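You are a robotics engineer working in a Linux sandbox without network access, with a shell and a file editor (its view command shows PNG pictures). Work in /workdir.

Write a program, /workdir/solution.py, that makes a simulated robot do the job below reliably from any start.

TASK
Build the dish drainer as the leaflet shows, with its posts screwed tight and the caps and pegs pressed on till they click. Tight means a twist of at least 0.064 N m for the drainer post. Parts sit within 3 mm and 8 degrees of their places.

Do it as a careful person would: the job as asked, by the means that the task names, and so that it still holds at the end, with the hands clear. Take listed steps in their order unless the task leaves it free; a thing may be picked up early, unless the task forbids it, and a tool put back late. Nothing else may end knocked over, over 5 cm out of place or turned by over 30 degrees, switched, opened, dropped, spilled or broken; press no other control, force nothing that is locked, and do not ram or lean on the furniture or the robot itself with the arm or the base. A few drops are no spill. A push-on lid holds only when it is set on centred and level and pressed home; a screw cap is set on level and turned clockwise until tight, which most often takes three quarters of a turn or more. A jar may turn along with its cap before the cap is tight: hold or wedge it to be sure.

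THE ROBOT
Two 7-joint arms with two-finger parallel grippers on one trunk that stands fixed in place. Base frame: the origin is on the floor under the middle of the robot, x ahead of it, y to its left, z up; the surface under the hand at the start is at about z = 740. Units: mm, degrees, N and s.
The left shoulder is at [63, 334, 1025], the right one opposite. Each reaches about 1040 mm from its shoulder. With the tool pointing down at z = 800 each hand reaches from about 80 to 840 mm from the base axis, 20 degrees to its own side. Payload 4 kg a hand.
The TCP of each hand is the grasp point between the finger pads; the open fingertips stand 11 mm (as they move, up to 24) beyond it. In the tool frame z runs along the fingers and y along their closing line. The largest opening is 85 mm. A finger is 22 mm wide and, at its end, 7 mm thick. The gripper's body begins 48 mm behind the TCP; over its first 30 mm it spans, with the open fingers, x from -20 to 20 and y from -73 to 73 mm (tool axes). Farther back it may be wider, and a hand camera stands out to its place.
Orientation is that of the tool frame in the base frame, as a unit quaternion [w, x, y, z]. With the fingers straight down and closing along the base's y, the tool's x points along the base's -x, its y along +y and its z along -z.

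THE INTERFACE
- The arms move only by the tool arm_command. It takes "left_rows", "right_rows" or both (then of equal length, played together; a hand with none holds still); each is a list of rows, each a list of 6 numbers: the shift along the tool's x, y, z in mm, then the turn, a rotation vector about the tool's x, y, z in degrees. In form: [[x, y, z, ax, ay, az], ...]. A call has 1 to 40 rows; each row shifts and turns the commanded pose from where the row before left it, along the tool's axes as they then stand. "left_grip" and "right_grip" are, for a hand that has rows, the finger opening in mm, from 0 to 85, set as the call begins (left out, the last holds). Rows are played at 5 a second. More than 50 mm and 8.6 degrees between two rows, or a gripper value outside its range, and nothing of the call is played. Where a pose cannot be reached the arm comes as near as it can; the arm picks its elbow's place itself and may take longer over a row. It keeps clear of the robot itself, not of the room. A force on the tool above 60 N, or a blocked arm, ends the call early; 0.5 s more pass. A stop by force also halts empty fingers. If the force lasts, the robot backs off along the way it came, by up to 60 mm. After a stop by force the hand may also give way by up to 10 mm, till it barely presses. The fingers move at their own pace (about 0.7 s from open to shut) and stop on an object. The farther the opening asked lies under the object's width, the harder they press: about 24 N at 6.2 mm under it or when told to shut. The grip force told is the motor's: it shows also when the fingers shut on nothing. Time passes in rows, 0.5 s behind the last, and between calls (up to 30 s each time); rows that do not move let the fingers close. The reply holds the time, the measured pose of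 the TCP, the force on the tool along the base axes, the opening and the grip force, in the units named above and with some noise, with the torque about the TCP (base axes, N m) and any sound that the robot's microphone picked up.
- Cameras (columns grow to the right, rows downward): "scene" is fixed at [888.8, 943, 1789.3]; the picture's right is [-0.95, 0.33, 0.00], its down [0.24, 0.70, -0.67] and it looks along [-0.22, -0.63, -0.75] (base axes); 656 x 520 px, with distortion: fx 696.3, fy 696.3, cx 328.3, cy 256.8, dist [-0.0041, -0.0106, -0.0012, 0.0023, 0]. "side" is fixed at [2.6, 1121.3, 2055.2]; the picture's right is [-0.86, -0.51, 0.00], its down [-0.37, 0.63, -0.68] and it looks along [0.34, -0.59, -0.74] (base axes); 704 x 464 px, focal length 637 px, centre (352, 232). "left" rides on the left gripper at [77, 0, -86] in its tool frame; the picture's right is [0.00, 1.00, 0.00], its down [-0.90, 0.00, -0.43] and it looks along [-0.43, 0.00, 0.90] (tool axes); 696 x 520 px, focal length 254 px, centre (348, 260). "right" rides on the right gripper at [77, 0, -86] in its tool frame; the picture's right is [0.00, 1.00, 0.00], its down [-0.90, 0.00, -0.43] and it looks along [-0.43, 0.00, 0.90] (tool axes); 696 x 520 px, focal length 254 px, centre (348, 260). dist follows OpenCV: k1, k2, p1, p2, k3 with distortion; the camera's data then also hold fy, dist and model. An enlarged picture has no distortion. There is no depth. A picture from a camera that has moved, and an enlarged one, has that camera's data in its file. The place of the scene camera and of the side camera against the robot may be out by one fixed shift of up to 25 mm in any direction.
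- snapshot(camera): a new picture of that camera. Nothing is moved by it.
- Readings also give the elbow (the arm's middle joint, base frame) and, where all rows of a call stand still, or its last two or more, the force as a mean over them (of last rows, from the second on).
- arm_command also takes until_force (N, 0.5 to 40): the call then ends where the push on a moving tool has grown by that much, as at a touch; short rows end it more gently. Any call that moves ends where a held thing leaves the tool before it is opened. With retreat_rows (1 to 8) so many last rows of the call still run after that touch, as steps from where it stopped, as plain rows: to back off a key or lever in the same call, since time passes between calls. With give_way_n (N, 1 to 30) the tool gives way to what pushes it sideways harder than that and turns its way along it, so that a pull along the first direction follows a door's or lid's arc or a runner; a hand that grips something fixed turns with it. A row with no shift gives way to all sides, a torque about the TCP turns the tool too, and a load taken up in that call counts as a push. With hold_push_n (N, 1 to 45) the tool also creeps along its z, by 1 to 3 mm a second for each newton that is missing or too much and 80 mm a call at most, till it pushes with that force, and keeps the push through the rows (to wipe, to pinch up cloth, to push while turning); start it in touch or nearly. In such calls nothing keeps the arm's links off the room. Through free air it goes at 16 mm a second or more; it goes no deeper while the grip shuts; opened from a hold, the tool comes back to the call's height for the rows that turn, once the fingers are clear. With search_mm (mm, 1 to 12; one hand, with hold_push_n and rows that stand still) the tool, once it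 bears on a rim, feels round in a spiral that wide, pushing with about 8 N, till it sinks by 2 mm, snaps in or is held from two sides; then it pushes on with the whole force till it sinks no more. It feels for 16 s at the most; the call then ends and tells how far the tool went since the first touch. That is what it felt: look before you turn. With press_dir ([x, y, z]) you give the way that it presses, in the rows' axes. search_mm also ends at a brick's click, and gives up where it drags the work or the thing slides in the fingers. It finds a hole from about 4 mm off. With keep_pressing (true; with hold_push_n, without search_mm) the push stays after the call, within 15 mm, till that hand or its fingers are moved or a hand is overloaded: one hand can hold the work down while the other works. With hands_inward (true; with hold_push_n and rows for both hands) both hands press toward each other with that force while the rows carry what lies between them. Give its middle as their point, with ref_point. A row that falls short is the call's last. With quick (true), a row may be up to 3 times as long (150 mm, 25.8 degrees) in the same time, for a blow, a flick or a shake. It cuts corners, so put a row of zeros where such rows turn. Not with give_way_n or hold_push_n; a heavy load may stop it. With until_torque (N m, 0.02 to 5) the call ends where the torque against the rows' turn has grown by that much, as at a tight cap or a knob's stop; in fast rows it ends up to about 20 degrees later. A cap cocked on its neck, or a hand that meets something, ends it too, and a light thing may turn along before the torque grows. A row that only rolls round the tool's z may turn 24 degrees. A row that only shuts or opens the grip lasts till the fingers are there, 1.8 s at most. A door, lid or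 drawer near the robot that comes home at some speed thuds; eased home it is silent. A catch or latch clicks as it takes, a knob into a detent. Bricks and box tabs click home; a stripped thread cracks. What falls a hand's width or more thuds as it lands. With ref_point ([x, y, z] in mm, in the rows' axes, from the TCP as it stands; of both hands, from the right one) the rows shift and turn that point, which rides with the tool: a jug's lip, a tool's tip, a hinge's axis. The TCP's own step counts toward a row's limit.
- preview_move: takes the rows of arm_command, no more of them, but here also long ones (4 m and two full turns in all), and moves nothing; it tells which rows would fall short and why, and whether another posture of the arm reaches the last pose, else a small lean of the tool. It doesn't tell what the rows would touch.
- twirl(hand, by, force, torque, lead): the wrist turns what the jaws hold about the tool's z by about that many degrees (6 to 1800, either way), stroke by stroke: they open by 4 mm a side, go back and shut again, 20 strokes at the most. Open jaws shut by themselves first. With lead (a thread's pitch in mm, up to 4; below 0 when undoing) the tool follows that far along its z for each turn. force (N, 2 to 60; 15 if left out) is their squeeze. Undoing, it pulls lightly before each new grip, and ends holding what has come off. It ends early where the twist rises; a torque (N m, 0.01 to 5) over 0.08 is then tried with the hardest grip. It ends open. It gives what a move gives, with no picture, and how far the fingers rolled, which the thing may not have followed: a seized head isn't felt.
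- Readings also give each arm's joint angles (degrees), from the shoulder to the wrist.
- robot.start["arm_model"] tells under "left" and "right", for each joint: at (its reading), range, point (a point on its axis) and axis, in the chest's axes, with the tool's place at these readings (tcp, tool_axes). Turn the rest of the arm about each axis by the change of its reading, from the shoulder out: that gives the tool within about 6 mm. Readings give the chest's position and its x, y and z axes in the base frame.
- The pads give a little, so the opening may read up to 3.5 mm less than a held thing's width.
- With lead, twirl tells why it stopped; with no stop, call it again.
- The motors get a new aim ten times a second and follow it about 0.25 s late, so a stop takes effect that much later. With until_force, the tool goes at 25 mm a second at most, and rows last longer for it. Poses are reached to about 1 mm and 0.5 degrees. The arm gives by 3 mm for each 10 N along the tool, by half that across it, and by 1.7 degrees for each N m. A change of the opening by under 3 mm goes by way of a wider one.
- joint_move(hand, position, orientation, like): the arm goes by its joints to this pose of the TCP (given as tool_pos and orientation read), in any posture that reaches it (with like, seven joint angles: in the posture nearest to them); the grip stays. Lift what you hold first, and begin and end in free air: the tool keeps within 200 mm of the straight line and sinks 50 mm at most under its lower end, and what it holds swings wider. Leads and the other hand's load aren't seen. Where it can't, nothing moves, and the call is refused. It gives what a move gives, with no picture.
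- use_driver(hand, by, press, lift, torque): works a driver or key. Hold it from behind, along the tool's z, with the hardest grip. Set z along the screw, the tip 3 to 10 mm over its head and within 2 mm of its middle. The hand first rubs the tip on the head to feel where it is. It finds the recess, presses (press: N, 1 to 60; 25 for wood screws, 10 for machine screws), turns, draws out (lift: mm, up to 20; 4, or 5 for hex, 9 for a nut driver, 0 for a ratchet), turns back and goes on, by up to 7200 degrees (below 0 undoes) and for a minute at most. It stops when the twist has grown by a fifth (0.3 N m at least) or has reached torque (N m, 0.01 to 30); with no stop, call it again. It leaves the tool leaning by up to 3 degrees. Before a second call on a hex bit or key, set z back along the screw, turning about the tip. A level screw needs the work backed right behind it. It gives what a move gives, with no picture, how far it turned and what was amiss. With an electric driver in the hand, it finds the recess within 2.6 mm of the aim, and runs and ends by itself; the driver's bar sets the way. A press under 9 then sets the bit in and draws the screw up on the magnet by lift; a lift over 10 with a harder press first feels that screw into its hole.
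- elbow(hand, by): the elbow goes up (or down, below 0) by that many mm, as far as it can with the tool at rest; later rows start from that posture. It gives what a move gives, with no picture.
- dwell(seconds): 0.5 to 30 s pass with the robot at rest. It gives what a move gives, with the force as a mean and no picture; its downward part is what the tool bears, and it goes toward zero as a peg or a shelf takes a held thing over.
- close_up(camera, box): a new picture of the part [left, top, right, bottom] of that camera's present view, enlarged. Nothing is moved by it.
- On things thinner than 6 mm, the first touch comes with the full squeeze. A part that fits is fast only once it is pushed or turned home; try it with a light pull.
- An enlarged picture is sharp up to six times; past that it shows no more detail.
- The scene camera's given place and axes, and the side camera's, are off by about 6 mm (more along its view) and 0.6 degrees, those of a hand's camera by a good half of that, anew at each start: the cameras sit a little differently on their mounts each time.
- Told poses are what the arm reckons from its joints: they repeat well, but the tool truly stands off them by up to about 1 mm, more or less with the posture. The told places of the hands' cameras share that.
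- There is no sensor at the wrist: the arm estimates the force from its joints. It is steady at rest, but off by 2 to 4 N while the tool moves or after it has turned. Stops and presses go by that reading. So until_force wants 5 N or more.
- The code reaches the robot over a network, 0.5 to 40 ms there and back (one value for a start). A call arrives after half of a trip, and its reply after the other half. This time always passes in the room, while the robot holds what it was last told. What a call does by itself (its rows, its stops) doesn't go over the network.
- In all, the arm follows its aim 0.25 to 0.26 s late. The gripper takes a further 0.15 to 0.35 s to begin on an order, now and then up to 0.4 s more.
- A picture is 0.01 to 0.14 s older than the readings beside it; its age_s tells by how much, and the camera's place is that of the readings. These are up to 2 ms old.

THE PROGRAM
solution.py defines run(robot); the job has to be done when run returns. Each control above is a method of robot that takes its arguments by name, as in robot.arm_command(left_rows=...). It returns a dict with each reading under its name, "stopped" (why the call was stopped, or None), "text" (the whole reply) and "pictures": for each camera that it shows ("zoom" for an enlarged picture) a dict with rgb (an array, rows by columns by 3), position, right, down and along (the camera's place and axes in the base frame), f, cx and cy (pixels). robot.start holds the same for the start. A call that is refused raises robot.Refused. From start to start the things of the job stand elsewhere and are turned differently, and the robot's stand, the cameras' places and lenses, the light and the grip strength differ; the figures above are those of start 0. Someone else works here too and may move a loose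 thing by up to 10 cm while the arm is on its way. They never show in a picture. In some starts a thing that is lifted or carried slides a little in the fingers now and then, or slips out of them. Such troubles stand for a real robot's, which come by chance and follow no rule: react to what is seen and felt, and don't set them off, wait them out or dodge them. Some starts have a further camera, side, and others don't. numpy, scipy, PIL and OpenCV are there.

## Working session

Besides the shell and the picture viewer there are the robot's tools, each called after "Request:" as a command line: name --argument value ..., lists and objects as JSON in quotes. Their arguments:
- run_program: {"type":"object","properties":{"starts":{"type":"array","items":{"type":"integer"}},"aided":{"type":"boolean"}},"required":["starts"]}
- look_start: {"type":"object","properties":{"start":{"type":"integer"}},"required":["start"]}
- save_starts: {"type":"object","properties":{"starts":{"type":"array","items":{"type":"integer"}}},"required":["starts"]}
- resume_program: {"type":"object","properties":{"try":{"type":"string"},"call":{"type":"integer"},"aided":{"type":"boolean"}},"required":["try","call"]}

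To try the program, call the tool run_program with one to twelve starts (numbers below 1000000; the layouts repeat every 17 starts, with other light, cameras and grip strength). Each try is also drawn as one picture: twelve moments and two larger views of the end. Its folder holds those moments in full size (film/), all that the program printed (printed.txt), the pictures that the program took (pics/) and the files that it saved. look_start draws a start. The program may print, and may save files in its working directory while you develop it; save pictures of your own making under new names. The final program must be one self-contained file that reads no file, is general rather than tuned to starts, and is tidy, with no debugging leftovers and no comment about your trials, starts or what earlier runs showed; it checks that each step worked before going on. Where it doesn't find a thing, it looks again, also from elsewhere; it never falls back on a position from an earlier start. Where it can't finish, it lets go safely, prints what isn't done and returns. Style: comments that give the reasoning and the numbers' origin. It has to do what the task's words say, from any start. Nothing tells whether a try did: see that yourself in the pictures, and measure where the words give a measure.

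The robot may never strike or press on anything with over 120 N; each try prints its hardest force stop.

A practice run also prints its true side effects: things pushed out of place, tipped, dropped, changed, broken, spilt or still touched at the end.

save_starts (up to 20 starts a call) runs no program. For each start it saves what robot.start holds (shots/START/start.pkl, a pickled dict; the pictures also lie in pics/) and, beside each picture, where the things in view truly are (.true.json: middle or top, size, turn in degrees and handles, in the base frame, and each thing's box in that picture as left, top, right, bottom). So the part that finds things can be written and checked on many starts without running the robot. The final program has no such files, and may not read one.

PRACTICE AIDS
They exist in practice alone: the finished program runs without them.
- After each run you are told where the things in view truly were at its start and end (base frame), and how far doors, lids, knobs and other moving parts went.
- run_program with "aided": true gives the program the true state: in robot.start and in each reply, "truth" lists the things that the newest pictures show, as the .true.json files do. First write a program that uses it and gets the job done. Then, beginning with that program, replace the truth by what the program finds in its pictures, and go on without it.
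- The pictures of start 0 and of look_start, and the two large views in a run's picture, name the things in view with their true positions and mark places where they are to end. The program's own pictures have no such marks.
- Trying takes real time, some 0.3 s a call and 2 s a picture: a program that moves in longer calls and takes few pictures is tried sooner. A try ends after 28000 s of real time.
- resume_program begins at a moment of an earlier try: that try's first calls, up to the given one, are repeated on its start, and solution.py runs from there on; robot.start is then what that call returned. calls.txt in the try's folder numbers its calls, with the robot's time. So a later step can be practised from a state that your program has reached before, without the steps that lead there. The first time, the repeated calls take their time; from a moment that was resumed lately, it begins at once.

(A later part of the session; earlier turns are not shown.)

```bash
cd /workdir; cat src/c_plan.py
```

```text
# ---------------------------------------------------------------------------- reach

# From the robot's arm model: shoulders, upper arm, forearm, and from the wrist to the TCP.
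SIDE, OTHER = {"left": 1, "right": -1}, {"left": "right", "right": "left"}
SHOULDER = {hand: np.array([60, 330 * SIDE[hand], 1025.0]) for hand in HANDS}
UPPER_ARM, FOREARM, WRIST = 420.8, 314.4, 309.5
LONGEST = UPPER_ARM + FOREARM - 13
DOWN = pose(turn=(0, 180, 0))
PARKED = {hand: pose((350, 450 * SIDE[hand], 1020)) @ spin(180) @ DOWN for hand in HANDS}
# The spot on the table that both hands reach best.
MIDDLE = np.array([450, 0])
# The hands' middle lines keep this far apart, as each one's camera stands out 100 mm.
ARM_GAP = 215
Posture = namedtuple("Posture", "reach twist bend roll")


def wrist_of(tools):
    return tools[..., :3, 3] - WRIST * tools[..., :3, 2]


def posture(hand, tools):
    """The wrist's distance from the shoulder, and joints 5, 6 and 7, with the elbow up."""
    arm = wrist_of(tools) - SHOULDER[hand]
    reach = norm(arm)
    corner = (FOREARM ** 2 + reach ** 2 - UPPER_ARM ** 2) / (2 * FOREARM * reach)
    slope = np.degrees(np.arccos(arm[..., 2] / reach) + np.arccos(np.clip(corner, -1, 1)))
    forearm = (spin(np.degrees(np.arctan2(arm[..., 1], arm[..., 0])))
               @ pose(turn=np.multiply.outer(slope, (0, 1, 0))))
    M = np.swapaxes(forearm[..., :3, :3], -1, -2) @ tools[..., :3, :3]
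    return Posture(reach, np.degrees(np.arctan2(M[..., 1, 2], M[..., 0, 2])),
                   np.degrees(np.arccos(np.clip(M[..., 2, 2], -1, 1))),
                   SIDE[hand] * np.degrees(np.arctan2(-M[..., 2, 1], M[..., 2, 0])))


def high_elbow(hand, tools):
    """Where the elbow is when it stands as high as it can."""
    arm = wrist_of(tools) - SHOULDER[hand]
    reach = norm(arm)[..., None]
    along = np.minimum((UPPER_ARM ** 2 - FOREARM ** 2 + reach ** 2) / (2 * reach), UPPER_ARM)
    across = UP - arm * arm[..., 2:] / reach ** 2
    return (SHOULDER[hand] + along * arm / reach
            + np.sqrt(UPPER_ARM ** 2 - along ** 2) * across / norm(across)[..., None])


def arm_gap(hand, tools, other_tool):
    """For each pose, the distance between the middle lines of the two arms.

    An upper arm has no camera and swings less than the rest, so it may come 50 mm nearer."""
    def line(side, poses):
        joints = poses[..., :3, 3], wrist_of(poses), high_elbow(side, poses), SHOULDER[side]
        return np.stack([a + (b - a) * t for a, b in zip(joints, joints[1:])
                         for t in (0, 0.25, 0.5, 0.75)], -2)
    gaps = cdist(line(hand, tools).reshape(-1, 3), line(OTHER[hand], other_tool))
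    slim = 50 * (np.arange(12) > 8)
    return (gaps.reshape(len(tools), 12, 12) + slim + slim[:, None]).min((1, 2))


def strain(hand, tools, slack=0):
    """A cost for these poses, roughly in seconds.

    It is infinite where a joint nears its end, where the other arm stands when parked, and
    where the hand lies so flat that the forearm comes down to the things on the table.
    `slack` widens these limits, in mm or degrees."""
    reach, twist, bend, roll = posture(hand, tools)
    tilt = 180 - lean_of(tools)
    excess = np.max([300 - reach, reach - LONGEST, np.abs(twist) - 95, 18 - bend, bend - 112,
                     np.abs(roll) - 160, 150 - wrist_of(tools)[:, 0], tilt - 57,
                     ARM_GAP - arm_gap(hand, tools, PARKED[OTHER[hand]])], 0)
    cost = (np.maximum(reach - 690, 0) / 10 + np.maximum(np.abs(roll) - 90, 0) / 25
            + (tilt / 20) ** 2)
    return np.where(excess < slack, cost, np.inf)


def effort(hand, start, tools):
    """Roughly the seconds that the way from one pose to others takes."""
    return (norm(tools[..., :3, 3] - start[..., :3, 3]) / 300
            + np.abs(posture(hand, tools).roll - posture(hand, start).roll) / 70)


def tilt_and_yaw(tool):
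    axis = np.cross(-UP, tool[:3, 2])
    tilt = axis / (norm(axis) + 1e-9) * (180 - lean_of(tool))
    return tilt, yaw_of(pose(turn=-tilt) @ tool @ DOWN)


def way_between(hand, start, goal, roll):
    """Poses from start to goal, turning the way round that keeps joint 7 in its range.

    The wrist goes in a straight line, so it stays in reach. `roll` is joint 7's reading.
    """
    (tilt, yaw), (end_tilt, end_yaw) = tilt_and_yaw(start), tilt_and_yaw(goal)
    ways = []
    for turn in wrapped(end_yaw - yaw) + np.array([0, 360, -360]):
        steps = max(norm(goal[:3, 3] - start[:3, 3]) / 8, abs(turn) / 3, norm(end_tilt - tilt) / 2)
        t = np.linspace(0, 1, int(steps) + 2)[:, None]
        way = pose(turn=tilt + t * (end_tilt - tilt)) @ spin(yaw + t[:, 0] * turn) @ DOWN
        way[:, :3, 3] = (1 - t) * wrist_of(start) + t * wrist_of(goal) + WRIST * way[:, :3, 2]
        # With the wrist nearly straight, joints 5 and 7 swing fast, but their sum does not.
        _, twists, _, rolls = posture(hand, way)
        rolls = np.unwrap(rolls + SIDE[hand] * twists, period=360) - SIDE[hand] * twists
        last = rolls[-1] + 360 * round((roll - rolls[0]) / 360)
        ways.append((max(abs(last), 170), len(ways), way))
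    return min(ways)[2]


# ---------------------------------------------------------------------------- room

def surface_points(pieces, spacing):
    points = []
    for piece in pieces:
        for corners in piece[ConvexHull(piece).simplices]:
            n = int(norm(corners - np.roll(corners, 1, 0)).max() / spacing * 1.5) + 1
            shares = [(i, j, n - i - j) for i in range(n + 1) for j in range(n + 1 - i)]
            points.append(np.array(shares) / n @ corners)
    points = np.concatenate(pieces + points)
    return points[np.unique(np.rint(points / spacing), axis=0, return_index=True)[1]]


@functools.lru_cache(None)
def gripper_points(opening):
    fingers, body = gripper_pieces(opening)
    return surface_points(fingers, 4), surface_points(body + CAMERA_PIECES, 14)


@functools.lru_cache(None)
def shape_points(shape):
    return surface_points(shape.solids, 5)


def draw_heights(heights, shape, T):
    """Raises the height map to the top of this thing, 1 mm wider all round."""
    for piece, faces in zip(shape.solids, shape.faces):
        world = moved(T, piece)
        (i0, i1), (j0, j1) = cell_of([world.min(0) - CELL, world.max(0) + CELL])
        x, y = np.meshgrid(np.arange(i0, i1 + 1), np.arange(j0, j1 + 1), indexing="ij")
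        normals = faces[:, :3] @ T[:3, :3].T
        offsets = faces[:, 3] - normals @ T[:3, 3] - norm(normals[:, :2])
        upward = np.where(np.abs(normals[:, 2]) < 1e-4, 1e-4, normals[:, 2])
        levels = -((np.dstack([x, y]) * CELL + CORNER) @ normals[:, :2].T + offsets) / upward
        top = np.minimum(levels[..., upward > 0].min(2), world[:, 2].max())
        inside = top >= levels[..., upward < 0].max(2) - 0.5
        patch = heights[i0:i1 + 1, j0:j1 + 1]
        patch[inside] = np.maximum(patch, top)[inside]


class Terrain:
    """How high things stand on the table. All moves near things are vertical, so a pose
    that lies above this map can also be reached from above."""

    def __init__(self, ground, things):
        self.heights = ground.copy()
        for shape, T in things:
            draw_heights(self.heights, shape, T)
        self.maps = {0: self.heights}

    def clearance(self, poses, points, margin=0):
        """How far the points stay above all that stands within the margin of them."""
        if margin not in self.maps:
            self.maps[margin] = widened(self.heights, margin)
        world = moved(poses, points)
        return (world[..., 2] - self.maps[margin][cell_of(world)]).min(-1)

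    def hand_clearance(self, tools, opening, margin=0):
        """The same for a hand; its body is known less well than its fingers and gets 8 mm more."""
        fingers, body = gripper_points(round(opening))
        return np.minimum(self.clearance(tools, fingers, margin),
                          self.clearance(tools, body, margin + 8) - 4)


def detour(hand, way, load, traps):
    """The way, bent so that the load passes over the traps as little as it can.

    The bend is a sum of five waves, found by ever finer random draws."""
    hazard = 0.1 + cv2.GaussianBlur(widened(traps.astype(np.float32), 14), (0, 0), 20 / CELL)
    orders = np.arange(1, 6)
    waves = np.sin(np.pi * np.outer(np.linspace(0, 1, len(way)), orders)) / orders
    track = moved(way, load[np.linspace(0, len(load) - 1, 12).astype(int)])
    best, draw = 0, np.random.default_rng(0).normal(size=(250, 5, 3)) * (1, 1, 0)
    draw[0] = 0
    for spread in (80, 50, 30, 15):
        trials = best + spread * draw
        shifts = waves @ trials
        lengths = norm(np.diff(way[:, :3, 3] + shifts, axis=1))
        risks = hazard[cell_of(track + shifts[:, :, None])].mean(2)[:, 1:]
        tools = (pose(shifts[:, ::5]) @ way[::5]).reshape(-1, 4, 4)
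        strained = np.isinf(strain(hand, tools, 3)).reshape(len(trials), -1)
        best = trials[np.argmin((lengths * risks).sum(1) + 100 * strained.sum(1))]
    return pose(waves @ best) @ way


def flight(hand, way, terrain, opening, load):
    """The way, with the hand 18 mm or more above the terrain. It is drawn inward where it grazes
    a wall, and where the height takes it out of reach.

    An empty hand flies over one hill. A load, given by its points in the tool frame, keeps low
    so as to land softly if it slips, but high enough to fall clear of the fingers."""
    way, planned = way.copy(), way[:, 2, 3].copy()
    for _ in range(12):
        walled = terrain.hand_clearance(way, opening, 18) < -WALL / 2
        if not walled.any():
            break
        way[walled, :2, 3] += 0.02 * (MIDDLE - way[walled, :2, 3])
    for _ in range(3):
        lack = 18 - terrain.hand_clearance(way, opening, 14)
        if load is None:
            z = np.maximum(way[:, 2, 3] + lack, planned)
            z = np.minimum(np.maximum.accumulate(z), np.maximum.accumulate(z[::-1])[::-1])
        else:
            tips = moved(way, [(0, 0, finger_reach(opening))])[:, 0, 2]
            fall = np.clip(moved(way, load)[..., 2].max(1) - tips + 4, 24, 45)
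            z = way[:, 2, 3] + np.maximum(lack, fall - terrain.clearance(way, load, 14))
            z[[0, -1]] = np.maximum(z, planned)[[0, -1]]
            z = grey_closing(maximum_filter1d(z, 5), 9)
        way[:, 2, 3] = z
        arm = wrist_of(way) - SHOULDER[hand]
        level = np.sqrt(np.maximum((LONGEST + 3) ** 2 - arm[:, 2] ** 2, 300 ** 2))
        way[:, :2, 3] -= arm[:, :2] * np.maximum(1 - level / norm(arm[:, :2]), 0)[:, None]
    return way


# ---------------------------------------------------------------------------- grips

Grip = namedtuple("Grip", "tool width cost")
Grasp = namedtuple("Grasp", "least hand grip gap starts costs")
Move = namedtuple("Move", "cost hand grip gap pick goal")
ROUND, EITHER_WAY = np.arange(0, 360, 15.0), np.array([0, 180.0])
SLANTS = (0, 10, -10, 20, -20, 30, -30, 40, -40)
CROSSWISE = (35, -35, 45, -45, 55, -55, 70, -70, 90, -90, 135, -135)


def grip(point, width, depth, slant=0, offset=0, facing=0, cost=0):
    """The tool's pose on a part. The fingertips go `depth` beyond the point, which lies
    `offset` from the pads' middle; the tool slants about its closing line."""
    tool = (pose(point) @ spin(facing) @ pose(turn=(0, slant, 0)) @ DOWN
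            @ pose((-offset, 0, depth - finger_reach(width))))
    return Grip(tool, width, cost)


def corner_grips(points, width, depths, offsets=(0, -3, 3, -6, 6), facings=(0,)):
    """Grips for a part that lies on its side, where only a corner of the pads has room."""
    return [grip(point, width, depth, slant, offset, facing, 8 - depth / 2 + abs(offset) / 4)
            for point in points for depth in depths for slant in CROSSWISE
            for offset in offsets for facing in facings]


def gap_grips(length, depths):
    """Grips from end to end, or aslant of that, which get a short lying part out of a gap."""
    lying = pose((0, 0, length / 2), (0, 90, 0))
    return [Grip(lying @ spin(90 + skew) @ grip((0, 0, 0), length, depth).tool, length,
                 12 - depth / 2 + abs(skew) / 5)
            for depth in depths for skew in (0, 22, -22, 45, -45, 68, -68)]


def corner_drop(slant):
    """How much lower than its middle a slanted fingertip reaches."""
    return 11 * abs(np.sin(np.radians(slant)))


# For each kind: its grips, and the turns about its z that leave it the same.
GRIPS = {
    HOOP: ([grip((0, 0, 78.5), 6, 14, slant) for slant in SLANTS]
           + corner_grips([(45, 0, 52)], 6, (8, 2), (0, -9, 9), (90, -90)), EITHER_WAY),
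    POST: ([grip((0, 0, 102), 14, 15, slant) for slant in SLANTS]
           + corner_grips([(0, 0, 80)], 14, (5.5, 2)), ROUND),
    SHELF: ([grip((62.5, 0, 22), 3, 15.5 - corner_drop(slant), slant, 0, facing)
             for slant in SLANTS[:7] for facing in (90, -90)], EITHER_WAY),
    CAP: ([grip((0, 0, 10), 19, depth - corner_drop(slant), slant, cost=7 - depth)
           for slant in SLANTS for depth in (7, 4)]
          + corner_grips([(0, 0, 10), (0, 0, 13)], 19, (7, 5, 3)) + gap_grips(21.5, (7, 4)), ROUND),
    PEG: ([grip((0, 0, 48), 12, 15, slant) for slant in SLANTS]
          + corner_grips([(0, 0, 38)], 12, (5.5, 2)), ROUND),
    CUP: ([grip((0, 0, 76), 54, 9 - corner_drop(slant) / 2, slant) for slant in SLANTS]
          + [grip((0, 0, 48), 52, 12, slant, cost=4) for slant in CROSSWISE], ROUND),
}


def rod_grips(spots, width, depths, turns=ROUND):
    """For each depth, a stack of grips at any slant round these spots, whose z is a rod's axis."""
    slants = pose(turn=[(0, side * slant, 0) for side in (-1, 1) for slant in range(10, 180, 20)])
    return [Grip(combined(spots, spin(turns), slants, grip((0, 0, 0), width, depth).tool), width,
                 8 - depth / 2) for depth in depths]


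def stacked(shape):
    grips, turns = GRIPS[shape]
    return [each._replace(tool=spin(turns) @ each.tool) for each in grips]


# Grips that need only lift a part out from where it has fallen, each a stack of poses.
RESCUE_GRIPS = {
    HOOP: rod_grips(np.r_[pose([(x, 0, z) for x in (-45, 45) for z in range(8, 65, 14)]),
                          pose([(x, 0, 78.5) for x in range(-26, 27, 13)], (0, 90, 0))],
                    6, (10, 5, 2.8, 1.5)),
    POST: rod_grips(pose(on_axis(*range(12, 101, 11))), 14, (12, 6, 3, 1.5)),
    SHELF: rod_grips(pose(block((-62.5, 62.5), range(-50, 51, 25), (22,)), (90, 0, 0)),
                     3, (12, 7), np.array([90, -90])),
    CAP: (stacked(CAP) + rod_grips(pose(on_axis(10)), 19, (8, 5, 3, 1.5))
          + rod_grips(pose(on_axis(10.8), (0, 90, 0)), 21.5, (7, 4, 2))),
    PEG: rod_grips(pose(on_axis(26, 35, 44, 53, 62)), 12, (12, 6, 3, 1.5)),
    CUP: stacked(CUP) + rod_grips(pose(on_axis(25, 40, 76)), 53, (14, 7)),
}
# How much wider than the part the fingers open to take it, each with its cost (the narrow gap is
# for where room is short), and to let it go.
TAKE_GAPS, LEAVE_GAP = {20: 0, 8: 3}, 14
# Limits for the slope of the fingers' closing line, as sines: 17, 33 and 55 degrees.
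LEVEL, SLOPING, STEEP = 0.3, 0.55, 0.82


def upright_frame(shape, T):
    """For a round part, the same pose with its y axis level: the fingers close along it."""
    if len(GRIPS[shape][1]) == 2:
        return T
    return T @ spin(np.degrees(np.arctan2(T[2, 1], T[2, 0])))


def pose_costs(hand, tools, width, gap, rise, terrain, floor, slack, askew):
    """The cost of holding a part at these poses and of rising from there; infinite if it can't.

    `floor` is the least room that the fingertips need under them, and `askew` the sine of the
    steepest slope of their closing line."""
    slope = np.abs(tools[:, 2, 1])
    cost = np.where((slope < askew) & (tools[:, 2, 2] < -0.5), 20 * slope ** 2, np.inf)
    able = np.isfinite(cost)
    if able.any():
        cost[able] += sum(strain(hand, raised(tools[able], z), slack) for z in (0, rise)) / 2
    for opening in (min(width + gap, 85), width):
        able = np.isfinite(cost)
        if able.any():
            room = terrain.hand_clearance(tools[able], opening)
            snug = terrain.hand_clearance(tools[able], opening, 4) < floor
            cost[able] += np.where(room < floor - slack, np.inf, 2.0 * snug)
    return cost


def place_costs(hand, places, width, terrain, entry, slack=0):
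    """`entry` is how deep the part goes into its seat, or 0 on the table. A part in a seat
    may be let go before it is home, so there the fingers may lack some room."""
    floor, askew = (-3, LEVEL) if entry else (0.5, STEEP)
    rise = max(entry + 25, 40)
    return pose_costs(hand, places, width, LEAVE_GAP, rise, terrain, floor, slack, askew)


def plan_place(hand, tool, shape, held, width, goals, terrain, entry):
    """The best pose of the tool that brings a held part to one of the goals, or None.

    The part never sits in the fingers quite as planned, so the limits are a little wider."""
    places = np.concatenate([goal @ spin(GRIPS[shape][1]) for goal in goals]) @ inverse(held)
    costs = place_costs(hand, places, width, terrain, entry, 3) + 3 * effort(hand, tool, places)
    return places[costs.argmin()] if np.isfinite(costs.min()) else None


def pick_costs(hand, picks, width, gap, terrain, failed, askew):
    """The fingertips may just touch the table. Poses like those that have failed cost more."""
    costs = TAKE_GAPS[gap] + pose_costs(hand, picks, width, gap, 70, terrain, -0.1, 0, askew)
    for old in failed:
        distance, angle = apart(picks, old.pick)
        costs += 6 * (old.hand == hand) * (distance < 15) * (angle < 18)
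    return costs


def grasps(shape, start, terrain, failed=()):
    """The ways to take a part at this pose, those by the surest grips first.

    Each holds the tool's poses round the part, and their costs."""
    grips, turns = GRIPS[shape]
    starts = upright_frame(shape, start) @ spin(turns)
    options = [(each.cost + TAKE_GAPS[gap], each, gap) for each in grips for gap in TAKE_GAPS]
    for (least, each, gap), hand in itertools.product(sorted(options, key=lambda o: o[0]), HANDS):
        picks = starts @ each.tool
        askew = SLOPING if shape in (HOOP, SHELF) else LEVEL
        costs = each.cost + pick_costs(hand, picks, each.width, gap, terrain, failed, askew)
        if np.isfinite(costs.min()):
            yield Grasp(least, hand, each, gap, starts, costs)


def plan_move(shape, options, goal, terrain, tools, entry):
    """The cheapest of these grasps that also sets the part on the goal, or None.

    `tools` are the hands' present poses."""
    best = None
    for least, hand, each, gap, starts, costs in options:
        if best and least > best.cost:
            break
        picks, places = starts @ each.tool, goal @ spin(GRIPS[shape][1]) @ each.tool
        onward = (place_costs(hand, places, each.width, terrain, entry)
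                  + effort(hand, picks[:, None], places))
        costs = costs + effort(hand, tools[hand], picks) + onward.min(1)
        if costs.min() < (best.cost if best else np.inf):
            best = Move(costs.min(), hand, each, gap, picks[costs.argmin()], goal)
    return best


def plan_rescue(shape, start, terrain, failed):
    """A move with no goal, by the best grasp there is on a part that lies awkwardly, or None."""
    best = None
    for each, gap, hand in itertools.product(RESCUE_GRIPS[shape], TAKE_GAPS, HANDS):
        picks = upright_frame(shape, start) @ each.tool
        # A part that is held far from its middle may swing round between the pads.
        tips = moved(picks, [(0, 0, finger_reach(each.width))])[:, 0]
        costs = (each.cost + norm(tips - shape.centre(start)) / 20
                 + pick_costs(hand, picks, each.width, gap, terrain, failed, STEEP))
        if costs.min() < (best.cost if best else np.inf):
            best = Move(costs.min(), hand, each, gap, picks[costs.argmin()], None)
    return best


# Shut fingers with their tips 2 mm off the ground, behind a point that is to go along x.
PUSHERS = combined(pose([(-18, y, 2) for y in (0, 4, -4, 8, -8)]), spin(np.arange(0, 360, 90)),
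                   np.array([grip(UP * corner_drop(slant), 0, 0, slant).tool for slant in SLANTS]))


def best_push(shape, start, terrain, crowded, table):
    """For a part that lies too close by a wall for any grip: the hand, its pose and the shift
    of the push that gains the part most room, or None. Only `crowded` has the part in it."""
    points, cores = moved(start, shape_points(shape)), moved(start, shape.cores)
    floor = points[:, 2].min()
    room = np.minimum(distance_to(terrain.heights > floor + 4), distance_to(1 - table) - 50)
    # A finger needs 30 mm beside the part's middle line, the hand's body three times as much.
    room = np.minimum(np.minimum(room, distance_to(terrain.heights > floor + 60) / 3), 30)
    best, heading = (-np.inf, None), np.degrees(np.arctan2(*start[1::-1, 2]))
    for length, yaw, hand in itertools.product((25, 50, 100, 150), heading + ROUND, HANDS):
        ahead = spin(yaw)[:3, 0]
        shifts = pose(np.outer(np.arange(0, length + 1, 6.25), ahead))
        gain = room[cell_of(cores + length * ahead)].max() - length / 25
        if gain > best[0] and terrain.clearance(shifts, cores).min() > 2:
            rear = points[points @ ahead < (points @ ahead).min() + 3].mean(0)
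            tools = pose((*rear[:2], floor)) @ spin(yaw) @ PUSHERS
            costs = (strain(hand, tools) + strain(hand, shifts[-1] @ tools)
                     + np.arange(len(tools)) / 100)
            for ground, shift in [(crowded, shifts[0])] + [(terrain, each) for each in shifts[::2]]:
                able = np.isfinite(costs)
                blocked = ground.hand_clearance(shift @ tools[able], 0) < 0
                costs[able] += np.where(blocked, np.inf, 0)
            if gain - costs.min() / 4 > best[0]:
                best = (gain - costs.min() / 4, (hand, tools[costs.argmin()], shifts[-1]))
    return best[1]


def plan_stroke(post, terrain, first_hand):
    """The hand, and its poses 10 degrees apart, for the best clockwise stroke on a post.

    Where no hand reaches the post from straight above, a slanted one goes round like a crank."""
    best = (0, None, None)
    for hand, each in itertools.product(HANDS, GRIPS[POST][0][:len(SLANTS)]):
        tools = post @ spin(-10.0 * np.arange(36)) @ each.tool
        costs = strain(hand, tools)
        able = np.isfinite(costs) & (terrain.hand_clearance(tools, 14 + LEAVE_GAP, 6) > 5)
        slant = 180 - lean_of(tools[0])
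        for first, count in itertools.product(range(36), range(5, 24)):
            steps = (first + np.arange(count)) % 36
            if able[steps].all() and np.abs(np.diff(posture(hand, tools[steps]).roll)).max() < 40:
                worth = (count * (3 if slant < 3 else 1) * (1.2 if hand == first_hand else 1)
                         / (1 + 0.1 * costs[steps].max()))
                if worth > best[0]:
                    best = (worth, hand, tools[steps])
    return best[1:]


def viewpoints(hand, target, distance):
    """Tool poses that show the target clear of the fingers, and their lines of sight."""
    tilts = pose(turn=[(0, 0, 0), (0, 18, 0), (0, -18, 0), (18, 0, 0), (-18, 0, 0),
                       (0, 36, 0), (0, -36, 0), (36, 0, 0), (-36, 0, 0)])
    rays = np.array([(-x, y, 1) for x in (0, 0.35, 0.75) for y in (0, -0.35, 0.35)
                     if x < 0.7 or y == 0])
    tools = (spin(ROUND)[:, None] @ DOWN @ tilts).reshape(-1, 4, 4)
    sights = moved(tools, rays / norm(rays)[:, None])
    places = target - distance * sights - moved(tools, [CAMERA[:3, 3]])
    tools = (pose(places) @ tools[:, None]).reshape(-1, 4, 4)
    able = np.isfinite(strain(hand, tools))
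    return tools[able], sights.reshape(-1, 3)[able]
```

```bash
cd /workdir; cat src/d_arms.py; cat src/e_bench.py
```

```text
# ---------------------------------------------------------------------------- arms

class Setback(Exception):
    """A step went wrong; looking again and trying anew may mend it."""


# Paces, as mm and degrees to a row. A plain row may have 50 and 8.6, a quick one three times that.
# The arm is 3.3 N/mm stiff and stops 0.25 s after 60 N, so at GENTLE a blow stays under 120 N.
BRISK, STEADY, LADEN, GENTLE, SLOW, CREEP = (80, 16), (40, 8), (25, 8), (12, 4), (5, 1), (2.5, 1)
STILL = [[0.0] * 6]
# The arm's force reading is off by up to 4 N while it moves; a touch is twice that.
TOUCH = 8


def rows_through(poses, pace):
    """Rows that lead through these poses at an even pace."""
    distances, angles = apart(poses[:-1], poses[1:])
    clock = np.r_[0, np.cumsum(np.maximum(distances / pace[0], angles / pace[1]) + 1e-6)]
    ticks = np.linspace(0, clock[-1], int(clock[-1]) + 2)
    stops = pose(np.stack([np.interp(ticks, clock, poses[:, k, 3]) for k in range(3)], 1))
    stops[:, :3, :3] = Slerp(clock, Rotation.from_matrix(poses[:, :3, :3]))(ticks).as_matrix()
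    steps = inverse(stops[:-1]) @ stops[1:]
    return np.c_[steps[:, :3, 3], turn_of(steps)].tolist()


class Arms:
    """The robot's controls, in terms of poses."""

    def __init__(self, robot):
        self.robot, self.now = robot, robot.start
        self.lenses = {hand: Lens() for hand in HANDS}
        self.clicks = 0     # parts heard to snap on, less those heard to pop off

    def ask(self, name, **arguments):
        """Works a control and listens."""
        try:
            reply = getattr(self.robot, name)(**arguments)
        except self.robot.Refused as refusal:
            raise Setback(f"{name} was refused: {refusal}") from refusal
        heard = " ".join(line for line in reply["text"].splitlines() if line.startswith("heard"))
        self.clicks += heard.count("snap") + heard.count("click") - heard.count("pop")
        return reply

    def call(self, name, **arguments):
        """Works a control that moves an arm, and returns why it stopped early, if it did."""
        self.now = self.ask(name, **arguments)
        return self.now["stopped"]

    def tool(self, hand):
        w, x, y, z = self.now[hand + "_orientation"]
        return pose(self.now[hand + "_tool_pos"],
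                    Rotation.from_quat([x, y, z, w]).as_rotvec(degrees=True))

    def opening(self, hand):
        return self.now[hand + "_gripper_width"]

    def play(self, hand, rows, opening=None, **options):
        if opening is not None:
            options[hand + "_grip"] = float(np.clip(opening, 0, 85))
        for first in range(0, len(rows), 40):
            options[hand + "_rows"] = rows[first:first + 40]
            stopped = self.call("arm_command", **options)
            if stopped:
                return stopped
        return None

    def follow(self, hand, poses, pace, opening=None, rest=0):
        """Goes through these poses in free air, and then stands still for `rest` rows."""
        rows = rows_through(np.array([self.tool(hand), *poses]), pace) + STILL * rest
        stopped = self.play(hand, rows, opening, quick=pace == BRISK)
        if stopped:
            raise Setback(f"the {hand} hand {stopped}")

    def settle(self, hand, goal, within=0.7):
        """Goes straight to a pose nearby, and makes up for what the joints' friction leaves."""
        for _ in range(3):
            distance, angle = apart(self.tool(hand), goal)
            if distance < within and angle < within:
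                return
            self.follow(hand, [goal], GENTLE, rest=1)

    def rise(self, hand, height):
        """Goes straight up. After a push the first millimetres commanded only take that off."""
        self.settle(hand, raised(self.tool(hand), height), 4)

    def lower(self, hand, depth, pace=CREEP):
        """Goes straight down until it touches something; tells whether it did."""
        tool = self.tool(hand)
        rows = rows_through(np.array([tool, raised(tool, -depth)]), pace)
        return bool(self.play(hand, rows, until_force=TOUCH))

    def press(self, hand, force, seconds, **options):
        """Presses straight down with this force."""
        down = (self.tool(hand)[:3, :3].T @ -UP).tolist()
        self.play(hand, STILL * round(5 * seconds), hold_push_n=force, press_dir=down, **options)

    def set_fingers(self, hand, opening):
        self.play(hand, STILL, opening)

    def mind_elbow(self, hand):
        """Rolls swing the elbow outward, where a wall may be, or back toward the mast between
        the shoulders; this puts it up again."""
        elbow, high = np.array(self.now[hand + "_elbow"]), high_elbow(hand, self.tool(hand))
        outward = SIDE[hand] * elbow[1] > 460 and SIDE[hand] * (elbow[1] - high[1]) > 90
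        backward = norm(elbow[:2]) < 170 and elbow[0] < high[0] - 50
        if outward or backward:
            self.call("elbow", hand=hand, by=300)

    def is_wound(self, hand):
        """Where the elbow passes over the shoulder, joints 1 and 3 may swing round by half a
        turn. Joint 1 then meets its end as soon as the elbow has to go inward or outward."""
        return abs(self.now[hand + "_joint angles"][0]) > 105

    def unwind(self, hand):
        """For a parked hand: its elbow is right over the shoulder, so the hand hardly moves.
        Many postures are alike there, and the arm may settle on one that is still half wound."""
        for _ in range(3):
            joints = self.now[hand + "_joint angles"]
            if abs(joints[0]) > 60:
                self.call("joint_move", hand=hand, position=self.now[hand + "_tool_pos"],
                          orientation=self.now[hand + "_orientation"],
                          like=[-22, 5, 0, joints[3], 0, joints[5], joints[6]])

    def way_to(self, hand, goal):
        return way_between(hand, self.tool(hand), goal, self.now[hand + "_joint angles"][6])

    def travel(self, hand, way, terrain, opening=None, load=None):
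        """Goes straight up, along the way above the terrain, and straight down to its end;
        tells whether it got there."""
        goal = way[-1]
        for width in {round(each) for each in (self.opening(hand), opening) if each is not None}:
            way = flight(hand, way, terrain, width, load)
        if way[:, 2, 3].max() > 1200:
            raise Setback(f"there is no clear way for the {hand} hand")
        if apart(self.tool(hand), way[0])[0] > 3:
            self.follow(hand, way[:1], STEADY if load is None else LADEN)
        # The elbow swings by half the roll, so it is minded after each 70 degrees.
        legs = int(np.ptp(np.unwrap(posture(hand, way).roll, period=360)) / 70) + 1
        for leg in np.array_split(way, legs):
            self.follow(hand, leg, BRISK if load is None else LADEN, opening)
            self.mind_elbow(hand)
        distance, angle = apart(self.tool(hand), way[-1])
        if distance < 10 and angle < 3:
            self.follow(hand, [way[-1], goal], GENTLE, rest=2)
            return True
        self.call("elbow", hand=hand, by=300)
        return False

    def look(self, hand, points=None):
        """A picture of this hand's camera, enlarged to these points if any are given."""
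        eye = self.tool(hand) @ CAMERA
        if points is None:
            picture = self.ask("snapshot", camera=hand)["pictures"][hand]
        else:
            local = moved(inverse(eye), points)
            uv = PICTURE / 2 + FOCAL * local[:, :2] / np.maximum(local[:, 2:], 20)
            low, high = np.clip([uv.min(0) - 12, uv.max(0) + 12], 0, PICTURE)
            size = PICTURE * np.clip(((high - low) / PICTURE).max(), 0.2, 1)
            corner = np.clip((low + high - size) / 2, 0, PICTURE - size)
            box = [int(edge) for edge in (*corner, *(corner + size))]
            picture = self.ask("close_up", camera=hand, box=box)["pictures"]["zoom"]
        # The picture tells its axes more finely than the quaternion does.
        axes = np.c_[picture["right"], picture["down"], picture["along"]]
        eye[:3, :3] = Rotation.from_matrix(axes).as_matrix()
        return View(picture, self.lenses[hand], eye, self.opening(hand))


# ---------------------------------------------------------------------------- the bench

# The cup, the tallest thing that stands loose, ends 94 mm above the table. An empty hand keeps
# above that everywhere, as such a thing may have been moved since it was last seen.
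CRUISE = TABLE + 95
# A post on its board ends 136 mm above the table, the leaflet 262 mm.
ABOVE_PARTS, ABOVE_ALL = TABLE + 145, TABLE + 255
# Where the left hand looks first (x, y, yaw), and what it looks at next (x, y). The right hand
# does the same, mirrored, and between them they see the whole table from two sides.
STATIONS = ((430, 475, 90), (540, 285, 90), (430, 125, 270))
TARGETS = ((620, 90), (650, 430), (370, 480), (350, 180))
SHELF_SEAT = pose((89, 0, 128))
COUNTS = {POST: 4, HOOP: 5, SHELF: 1, CUP: 1, CAP: 4, PEG: 2}


class Part:
    """A part that is not fitted yet."""

    def __init__(self, shape, T):
        self.shape, self.pose = shape, T
        self.tries, self.failed = 0, []     # how often it was chosen; grasps that missed it

    @property
    def centre(self):
        return self.shape.centre(self.pose)


def patches(mask, least):
    """The rim of each patch of a mask that has at least so many cells."""
    solid = cv2.morphologyEx(mask.astype(np.uint8), cv2.MORPH_OPEN, np.ones((5, 5)))
    rims = cv2.findContours(solid, cv2.RETR_EXTERNAL, cv2.CHAIN_APPROX_SIMPLE)[0]
    return [rim for rim in rims if cv2.contourArea(rim) > least]


def filled(rims):
    mask = np.zeros(GRID, np.uint8)
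    for rim in rims:
        cv2.fillConvexPoly(mask, cv2.convexHull(rim), 1)
    return mask


def ball_around(point, radius):
    directions = block(*[(-1, 0, 1)] * 3)
    return point + radius * directions / np.maximum(norm(directions), 1)[:, None]


def at_rest(shape, found, views, known, heights):
    """The fitted pose, with what the pictures leave open set by gravity.

    A part that is within 8 degrees and 4 mm of resting on level ground is fitted anew as resting
    there. So is one that seems to float: behind the tray's wall, whose edge passes for its own, it
    looks up to 20 mm too high. Else, one that is nearly upright, as in a rack, is set upright."""
    T, middle = upright_frame(shape, found.pose), pose(shape.centre(found.pose))
    for (rest, _), turn in itertools.product(shape.rests, EITHER_WAY):
        up = (T @ spin(turn))[:3, :3] @ rest[2, :3]
        level = middle @ pose(turn=np.degrees(np.cross(up, UP))) @ inverse(middle) @ T
        level = shape.set_down(level, heights[cell_of(moved(level, shape.cores))].max())
        sunk = middle[2, 3] - shape.centre(level)[2]
        if angle_between(up, UP) < 8 and -4 < sunk < 20:
            aside = max(2, sunk / 2)
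            again = fit(shape, level, views, (aside, aside, 0.1, 0.1, 0.1, 2), known=known)
            if again.agreement > found.agreement - 0.1 * (sunk < 4):
                return again.pose
    if lean_of(T) < 3 and shape is not SHELF:
        T = middle @ spin(yaw_of(T)) @ pose(-shape.middle)
    return shape.set_down(T, max(moved(T, shape.vertices)[:, 2].min(), TABLE))


class Bench:
    """What is known of the table and the things on it, and the looking that finds it out."""

    def __init__(self, arms):
        self.arms = arms
        self.table = around((480, 0), 900)
        self.ground = np.full(GRID, ABOVE_ALL, np.float32)
        self.base = self.leaflet = None
        self.strayed = False    # whether the drainer may be elsewhere by now
        self.searching = False  # whether the hands are out looking for a missing thing
        self.loose = []         # parts
        self.fitted = []        # (shape, pose on the base)
        self.busy = None        # the hand that holds something
        self.unreached = []     # (hand, pose) of viewpoints that an arm failed to get to

    # -- the room

    def parts(self, shape):
        return [part for part in self.loose if part.shape is shape]

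    def things(self, without=None):
        things = [(part.shape, part.pose) for part in self.loose if part is not without]
        if self.base is not None:
            things += [(BASE, self.base)] + [(shape, self.base @ T) for shape, T in self.fitted]
        if self.leaflet is not None:
            things.append((LEAFLET, self.leaflet))
        return things

    def terrain(self, without=None):
        return Terrain(self.ground, self.things(without))

    def airspace(self):
        """The terrain for an empty hand. A missing part may stand anywhere, also on the drainer."""
        things = self.things()
        if self.searching:
            things += [(shape, raised(self.base @ T, 70)) for shape, T in self.fitted]
        return Terrain(np.maximum(self.ground, ABOVE_PARTS if self.searching else CRUISE), things)

    def screens(self, part=None):
        """The pieces of other things that may hide this part or be taken for it.

        Parts show well on the light base and shelf, and may fall on them. But the shelf's lips
        mirror the dark table, and the tray's walls hide what lies beside them. A search with no
        guess also has to keep off the slots of the shelf, while that lies on the table."""
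        pieces = []
        for shape, T in self.things(part):
            own = shape.solids
            if shape is SHELF and (part or T[2, 3] > CRUISE):
                own = LIPS
            elif shape is BASE:
                beside = part and part.centre[2] < TABLE + 28 and not self.is_on_tray(part, 0)
                own = TRAY_WALLS if beside else []
            pieces += [moved(T, piece) for piece in own]
        return pieces

    def is_on_tray(self, part, margin):
        return (np.abs(moved(inverse(self.base), [part.centre])[0, :2]) - margin < (160, 110)).all()

    def traps(self, without):
        """How hard a part is to get back from each place that it may fall on: 1 for tall things
        and the table's edge, 3 for the gaps between tall things and the shelf's hole."""
        tall = (self.terrain(without).heights > TABLE + 40).astype(np.uint8)
        gaps = (1 - widened(1 - widened(tall, 24), 26)) & (1 - tall)
        hole = tall & around((self.base @ SHELF_SEAT)[:3, 3], 27)
        return np.maximum(tall | widened(1 - self.table, 24), 3 * (gaps | hole))

    def gaps(self, hand, way):
        return arm_gap(hand, way, self.arms.tool(OTHER[hand]))

    def fly(self, hand, goal, opening, part, load):
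        """Gets the other hand out of the way and goes to a pose; tells whether it got there."""
        arms, other, airspace = self.arms, OTHER[hand], self.airspace()
        way = arms.way_to(hand, goal)
        if part:
            way = detour(hand, way, load, self.traps(part))
        if self.busy != other and self.gaps(hand, way).min() < ARM_GAP:
            arms.travel(other, arms.way_to(other, PARKED[other]), airspace)
        return arms.travel(hand, way, self.terrain(part) if part else airspace, opening, load)

    def move(self, hand, goal, opening=None, part=None, held=None):
        """Takes a hand to a pose. It may hold a part, at the pose `held` in its tool frame."""
        load = moved(held, shape_points(part.shape)) if part else None
        for attempt in range(3):
            if self.arms.is_wound(hand) and (attempt or not part):
                if self.fly(hand, PARKED[hand], None, part, load):
                    self.arms.unwind(hand)
            if self.fly(hand, goal, opening, part, load):
                return
        raise Setback(f"the {hand} hand does not reach its goal")

    # -- looking

    def go_and_face(self, hands, target, distance, dislike, without=None):
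        """Takes the hand that can do so best to where it sees the target; returns it, or None."""
        heights, airspace = self.terrain(without).heights, self.airspace()
        options = []
        for hand in hands:
            tools, sights = viewpoints(hand, target, distance)
            if len(tools):
                rays = target - sights[:, None] * np.arange(25.0, distance, 3)[:, None]
                hidden = (rays[..., 2] < heights[cell_of(rays)]).any(1)
                costs = (effort(hand, self.arms.tool(hand), tools) + 0.3 * strain(hand, tools)
                         + 6 * hidden + dislike(tools, sights))
                options += [(cost, hand, tool) for cost, tool in zip(costs, tools)]
        for _, hand, tool in sorted(options, key=lambda option: option[0]):
            if airspace.hand_clearance(tool, 85, 14) > 18 and all(
                    side != hand or apart(tool, old)[0] > 100 for side, old in self.unreached):
                gaps = self.gaps(hand, self.arms.way_to(hand, tool))
                if self.busy != OTHER[hand] or gaps.min() >= min(ARM_GAP, gaps[0]):
                    self.unreached.append((hand, tool))
                    self.move(hand, tool, 85)
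                    self.unreached.pop()
                    return hand
        return None

    def views_of(self, target, radius, count, distance, without=None, hands=HANDS, rolled=False):
        """Pictures of a spot: first a steep one, then others from directions unlike those so far.

        The table should be behind it, as a dark part doesn't show against the robot's stand."""
        views = []

        def dislike(tools, sights):
            behind = target + sights * (TABLE - 35 - target[2]) / np.minimum(sights[:, 2:], -0.1)
            cost = 3.0 * (self.table[cell_of(behind)] == 0)
            cost += 0 if views else angle_between(sights, -UP) / 8
            for view in views:
                cost += np.maximum(40 - angle_between(sights, target - view.eye[:3, 3]), 0) / 6
                if rolled:
                    cost += np.maximum(80 - apart(tools @ CAMERA, view.eye)[1], 0) / 12
            return cost

        for _ in range(count):
            hand = self.go_and_face(hands, target, distance, dislike, without)
            if hand is None:
                break
            views.append(self.arms.look(hand, ball_around(target, radius)))
            hands = (hand,)
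        return views

    def overview(self):
        views = []
        for hand, (x, y, yaw) in itertools.product(HANDS, STATIONS):
            self.move(hand, pose((x, y * SIDE[hand], 1030)) @ spin(yaw * SIDE[hand]) @ DOWN, 85)
            views.append(self.arms.look(hand))
        return views

    def second_overview(self):
        return [view for hand, (x, y) in itertools.product(HANDS, TARGETS) for view in
                self.views_of(np.array([x, y * SIDE[hand], TABLE]), 500, 1, 390, hands=(hand,))]

    def look_round(self, near=None, radius=0):
        """Sets of pictures, each with the area to search: around a place, then everywhere."""
        def nearby():
            return self.views_of(np.r_[near[:2], TABLE + 30], radius, 3, 350)

        for look in (nearby, self.overview, self.second_overview)[near is None:]:
            self.searching = True
            try:
                views = look()
            finally:
                self.searching = False
            yield views, self.table & around(near, radius + 40) if look is nearby else self.table

    # -- the first survey

    def survey(self):
        """Finds the base, the cameras' errors, the table, the leaflet and the parts."""
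        views = []
        for more, area in self.look_round():
            views += more
            if self.find_drainer(views, area) and self.calibrate(views) and self.map_table(views):
                break
        else:
            raise Setback("the base, the table or the leaflet was not found")
        self.ground = np.maximum(self.ground, ABOVE_PARTS)
        holes = moved(self.base, HOLES).mean(0)
        closer = [view for hand in HANDS
                  for view in self.views_of(holes, 110, 3, 285, hands=(hand,), rolled=True)]
        views += self.second_overview()
        if not (self.calibrate(views + closer) and self.map_table(views)):
            raise Setback("the base or the leaflet was not seen again")
        self.loose = []
        for shape, count in COUNTS.items():
            found = find(shape, views, self.table, self.table, self.screens(), count)
            self.loose += [Part(shape, each.pose) for each in found]
        self.map_racks()
        # A part that isn't known is an obstacle that isn't known, so it is sought at once.
        for shape, count in COUNTS.items():
            for _ in range(count - len(self.parts(shape))):
                self.seek(shape, itertools.chain([(views, self.table)], self.look_round()))

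    def calibrate(self, views):
        fits = [(view, fit(BASE, self.base, [view], (4, 4, 3, 0.3, 0.3, 1))) for view in views]
        sightings = [(view, each.pose) for view, each in fits
                     if is_sure(each) and len(outline(HOLES_ALONE, each.pose, view).points) > 20]
        if sightings:
            self.base = calibrate(sightings)
        return bool(sightings)

    def map_table(self, views):
        """Maps the green table top, the wooden boards on it, and the leaflet."""
        green = patches(Evidence(views, "table").at(TABLE) > 0.7, 2000)
        if not green:
            return False
        table = widened(filled([np.concatenate(green)]), 12)
        lattice = np.zeros_like(table)
        lattice[::5, ::5] = table[::5, ::5]
        guesses = candidates(LEAFLET, Evidence(views, "plain"), LEAFLET.rests, [TABLE], lattice, 1)
        if not guesses:
            return False
        wood = patches(Evidence(views, "board").at(BOARD) * table > 0.5, 500)
        boards = filled(cv2.boxPoints(cv2.minAreaRect(rim)).astype(np.int32) for rim in wood)
        # The table stands in a corner, so walls are taken to be 50 mm beyond all but its near edge.
        room = widened(np.maximum.accumulate(table[::-1])[::-1], 38)
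        self.table = table
        self.ground = np.float32(np.where(room, np.where(widened(boards, 2), BOARD, TABLE), WALL))
        self.leaflet = fit(LEAFLET, guesses[0], views, (6, 6, 2, 0.2, 2, 1.5)).pose
        return True

    def map_racks(self):
        """The hoops stand in two rails 14 mm high, and the posts on pins."""
        racks = {HOOP: [block((x - 10, x + 10), (-26, 26), (0, 15)) for x in (-45, 45)],
                 POST: [turned((5, 0), (5, 11))]}
        for shape, pieces in racks.items():
            rack = Shape("rack", "plain", pieces)
            for part in self.parts(shape):
                draw_heights(self.ground, rack, rack.set_down(levelled(part.pose), BOARD))

    # -- loose parts

    def is_taken(self, shape, T, part):
        """Whether another part of this kind is known to be at this pose."""
        return any(kind is shape and norm(shape.centre(T) - shape.centre(other)) < 12
                   for kind, other in self.things(part))

    def sightings(self, shape, views, area, part=None):
        """Where these views show such a part, however it lies; the surest first."""
        heights = np.where(self.table, self.terrain(part).heights, -np.inf)
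        found = find(shape, views, self.table, area, self.screens(part), 6, heights)
        return [each for each in found if not self.is_taken(shape, each.pose, part)]

    def examine(self, part):
        """Looks closely at a part from two sides; tells whether it is there."""
        shape, known = part.shape, self.screens(part)
        views = self.views_of(part.centre, shape.radius + 8, 2, 215 + shape.radius / 2, part)
        if not views:
            return False
        best = fit(shape, part.pose, views, (3, 3, 3, 3, 3, 3), known=known)
        if shape is CAP:
            best = refit_cap(best, views)
        if best.agreement < 0.75:
            area = around(part.centre, shape.radius + 20)
            best = max([best] + self.sightings(shape, views, area, part), key=merit)
        if (self.is_taken(shape, best.pose, part) or best.count < 20
                or trust(shape, best, views) < 0.9):
            return False
        if shape is POST and 70 < lean_of(best.pose) < 110:
            best = best._replace(pose=pin_end(best.pose, views))
        part.pose = at_rest(shape, best, views, known, self.terrain(part).heights)
        return True

    def seek(self, shape, looks):
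        """One more loose part of a kind, hinted at by these looks and then examined, or None."""
        for views, area in looks:
            for each in self.sightings(shape, views, area)[:3] if views else ():
                part = Part(shape, each.pose)
                self.loose.append(part)
                if self.examine(part):
                    return part
                self.loose.remove(part)
        return None

    def locate(self, part):
        """The part with its pose renewed. It may have fallen, or been moved by 100 mm."""
        airborne = self.terrain(part).clearance(part.pose, shape_points(part.shape)) > 10
        if not airborne and self.examine(part):
            return part
        self.loose.remove(part)
        return self.seek(part.shape, self.look_round(part.centre, 120 + part.shape.radius))

    # -- the drainer

    def marker(self):
        """The shape by which the drainer is known at this stage, and its pose on the base."""
        if any(shape is SHELF for shape, _ in self.fitted):
            return SHELF, SHELF_SEAT
        firm = {HOOP: HOOP_ANKLES, POST: [POST_BODY]}
        marks = [("dark", moved(T, piece)) for shape, T in self.fitted for piece in firm[shape]]
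        screens = [piece for shape, T in self.fitted for piece in shape.pieces(T)]
        marks += [(colour, piece) for colour, piece in BASE.marks if piece is TRAY
                  or all(abs(piece[0, 0] - T[0, 3]) > 10 for _, T in self.fitted)]
        return Shape("drainer", "dark", [TRAY], marks=marks, screens=screens), np.eye(4)

    def find_drainer(self, views, area):
        """Looks for the drainer anywhere in the area; tells whether it was found."""
        shape, seat = self.marker()
        clue = SHELF if shape is SHELF else BASE
        # The holes look the same from both ends; the tray's outline tells which end is which.
        # The shelf doesn't tell, but a drainer that is pushed aside isn't turned round.
        middle = clue.cores.mean(0) * (1, 1, 0)
        ends = np.eye(4), pose(middle) @ spin(180) @ pose(-middle)
        fits = [fit(shape, guess @ end, [view], (4, 4, 2, 0.3, 0.3, 2)) for view in views
                for guess in candidates(clue, Evidence([view], "dark"), clue.rests,
                                        [TABLE + seat[2, 3]], area, 2) for end in ends
                if clue is BASE or apart(guess @ end, self.base)[1] < 90]
        fits = [each for each in fits if is_sure(each)]
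        if fits:
            self.base, self.strayed = max(fits, key=merit).pose @ inverse(seat), False
        return bool(fits)

    def seek_drainer(self):
        if not any(self.find_drainer(*look) for look in self.look_round(self.base[:3, 3], 300)):
            raise Setback("the drainer was not found")

    def base_in(self, view, load):
        """The base's pose as this view shows it, or None. It slides a little when worked on."""
        shape, seat = self.marker()
        known = load + [piece for part in self.loose for piece in part.shape.pieces(part.pose)]
        known += [piece for other, T in self.fitted if other in (CAP, PEG, CUP)
                  for piece in other.pieces(self.base @ T)]
        start = pose((*self.base[:2, 3], TABLE)) @ spin(yaw_of(self.base)) @ seat
        for slid in (2, 7):
            found = fit(shape, start, [view], (slid, slid, 0.4, 0.05, 0.05, slid / 3), known=known)
            if found.agreement > 0.6 and found.count > 25:
                return found.pose @ inverse(seat)
        return None

    def post_watcher(self, hand, part, target):
        """Sets the other hand where it sees the target from the side, across the working hand's
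        fingers but 35 degrees off, so that hoops in a row do not cover each other."""
        closing = self.arms.tool(hand)[:3, 1] * (1, 1, 0)

        def dislike(_, sights):
            aside = angle_between(sights * (1, 1, 0), closing)
            return (np.abs(np.minimum(aside, 180 - aside) - 35) / 12
                    + np.maximum(55 - angle_between(sights, -UP), 0) / 5)

        self.go_and_face((OTHER[hand],), target, 370, dislike, part)

    def close_views(self, hand, part):
        """Pictures of a part over the drainer, from both hands. They renew the base's pose."""
        corners, load = moved(part.pose, part.shape.vertices), part.shape.pieces(part.pose)
        shape, seat = self.marker()
        wide, near = self.arms.look(hand), self.arms.look(hand, corners)
        drainer = moved(self.base @ seat, 0.9 * shape.vertices)
        side = self.arms.look(OTHER[hand], np.r_[corners, drainer])
        side.hand_pieces += wide.hand_pieces
        own, other = self.base_in(wide, load), self.base_in(side, load)
        self.strayed = own is None and other is None
        if self.strayed:
            if not self.find_drainer([wide, self.arms.look(OTHER[hand])], self.table):
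                raise Setback("the drainer is not where it was")
            return [near]
        self.base = other if own is None else own
        if other is None:
            return [near]
        # The arms' errors differ by a millimetre or so; the base ties them together.
        side.told = self.base @ inverse(other) @ side.told
        return [near, side]
```

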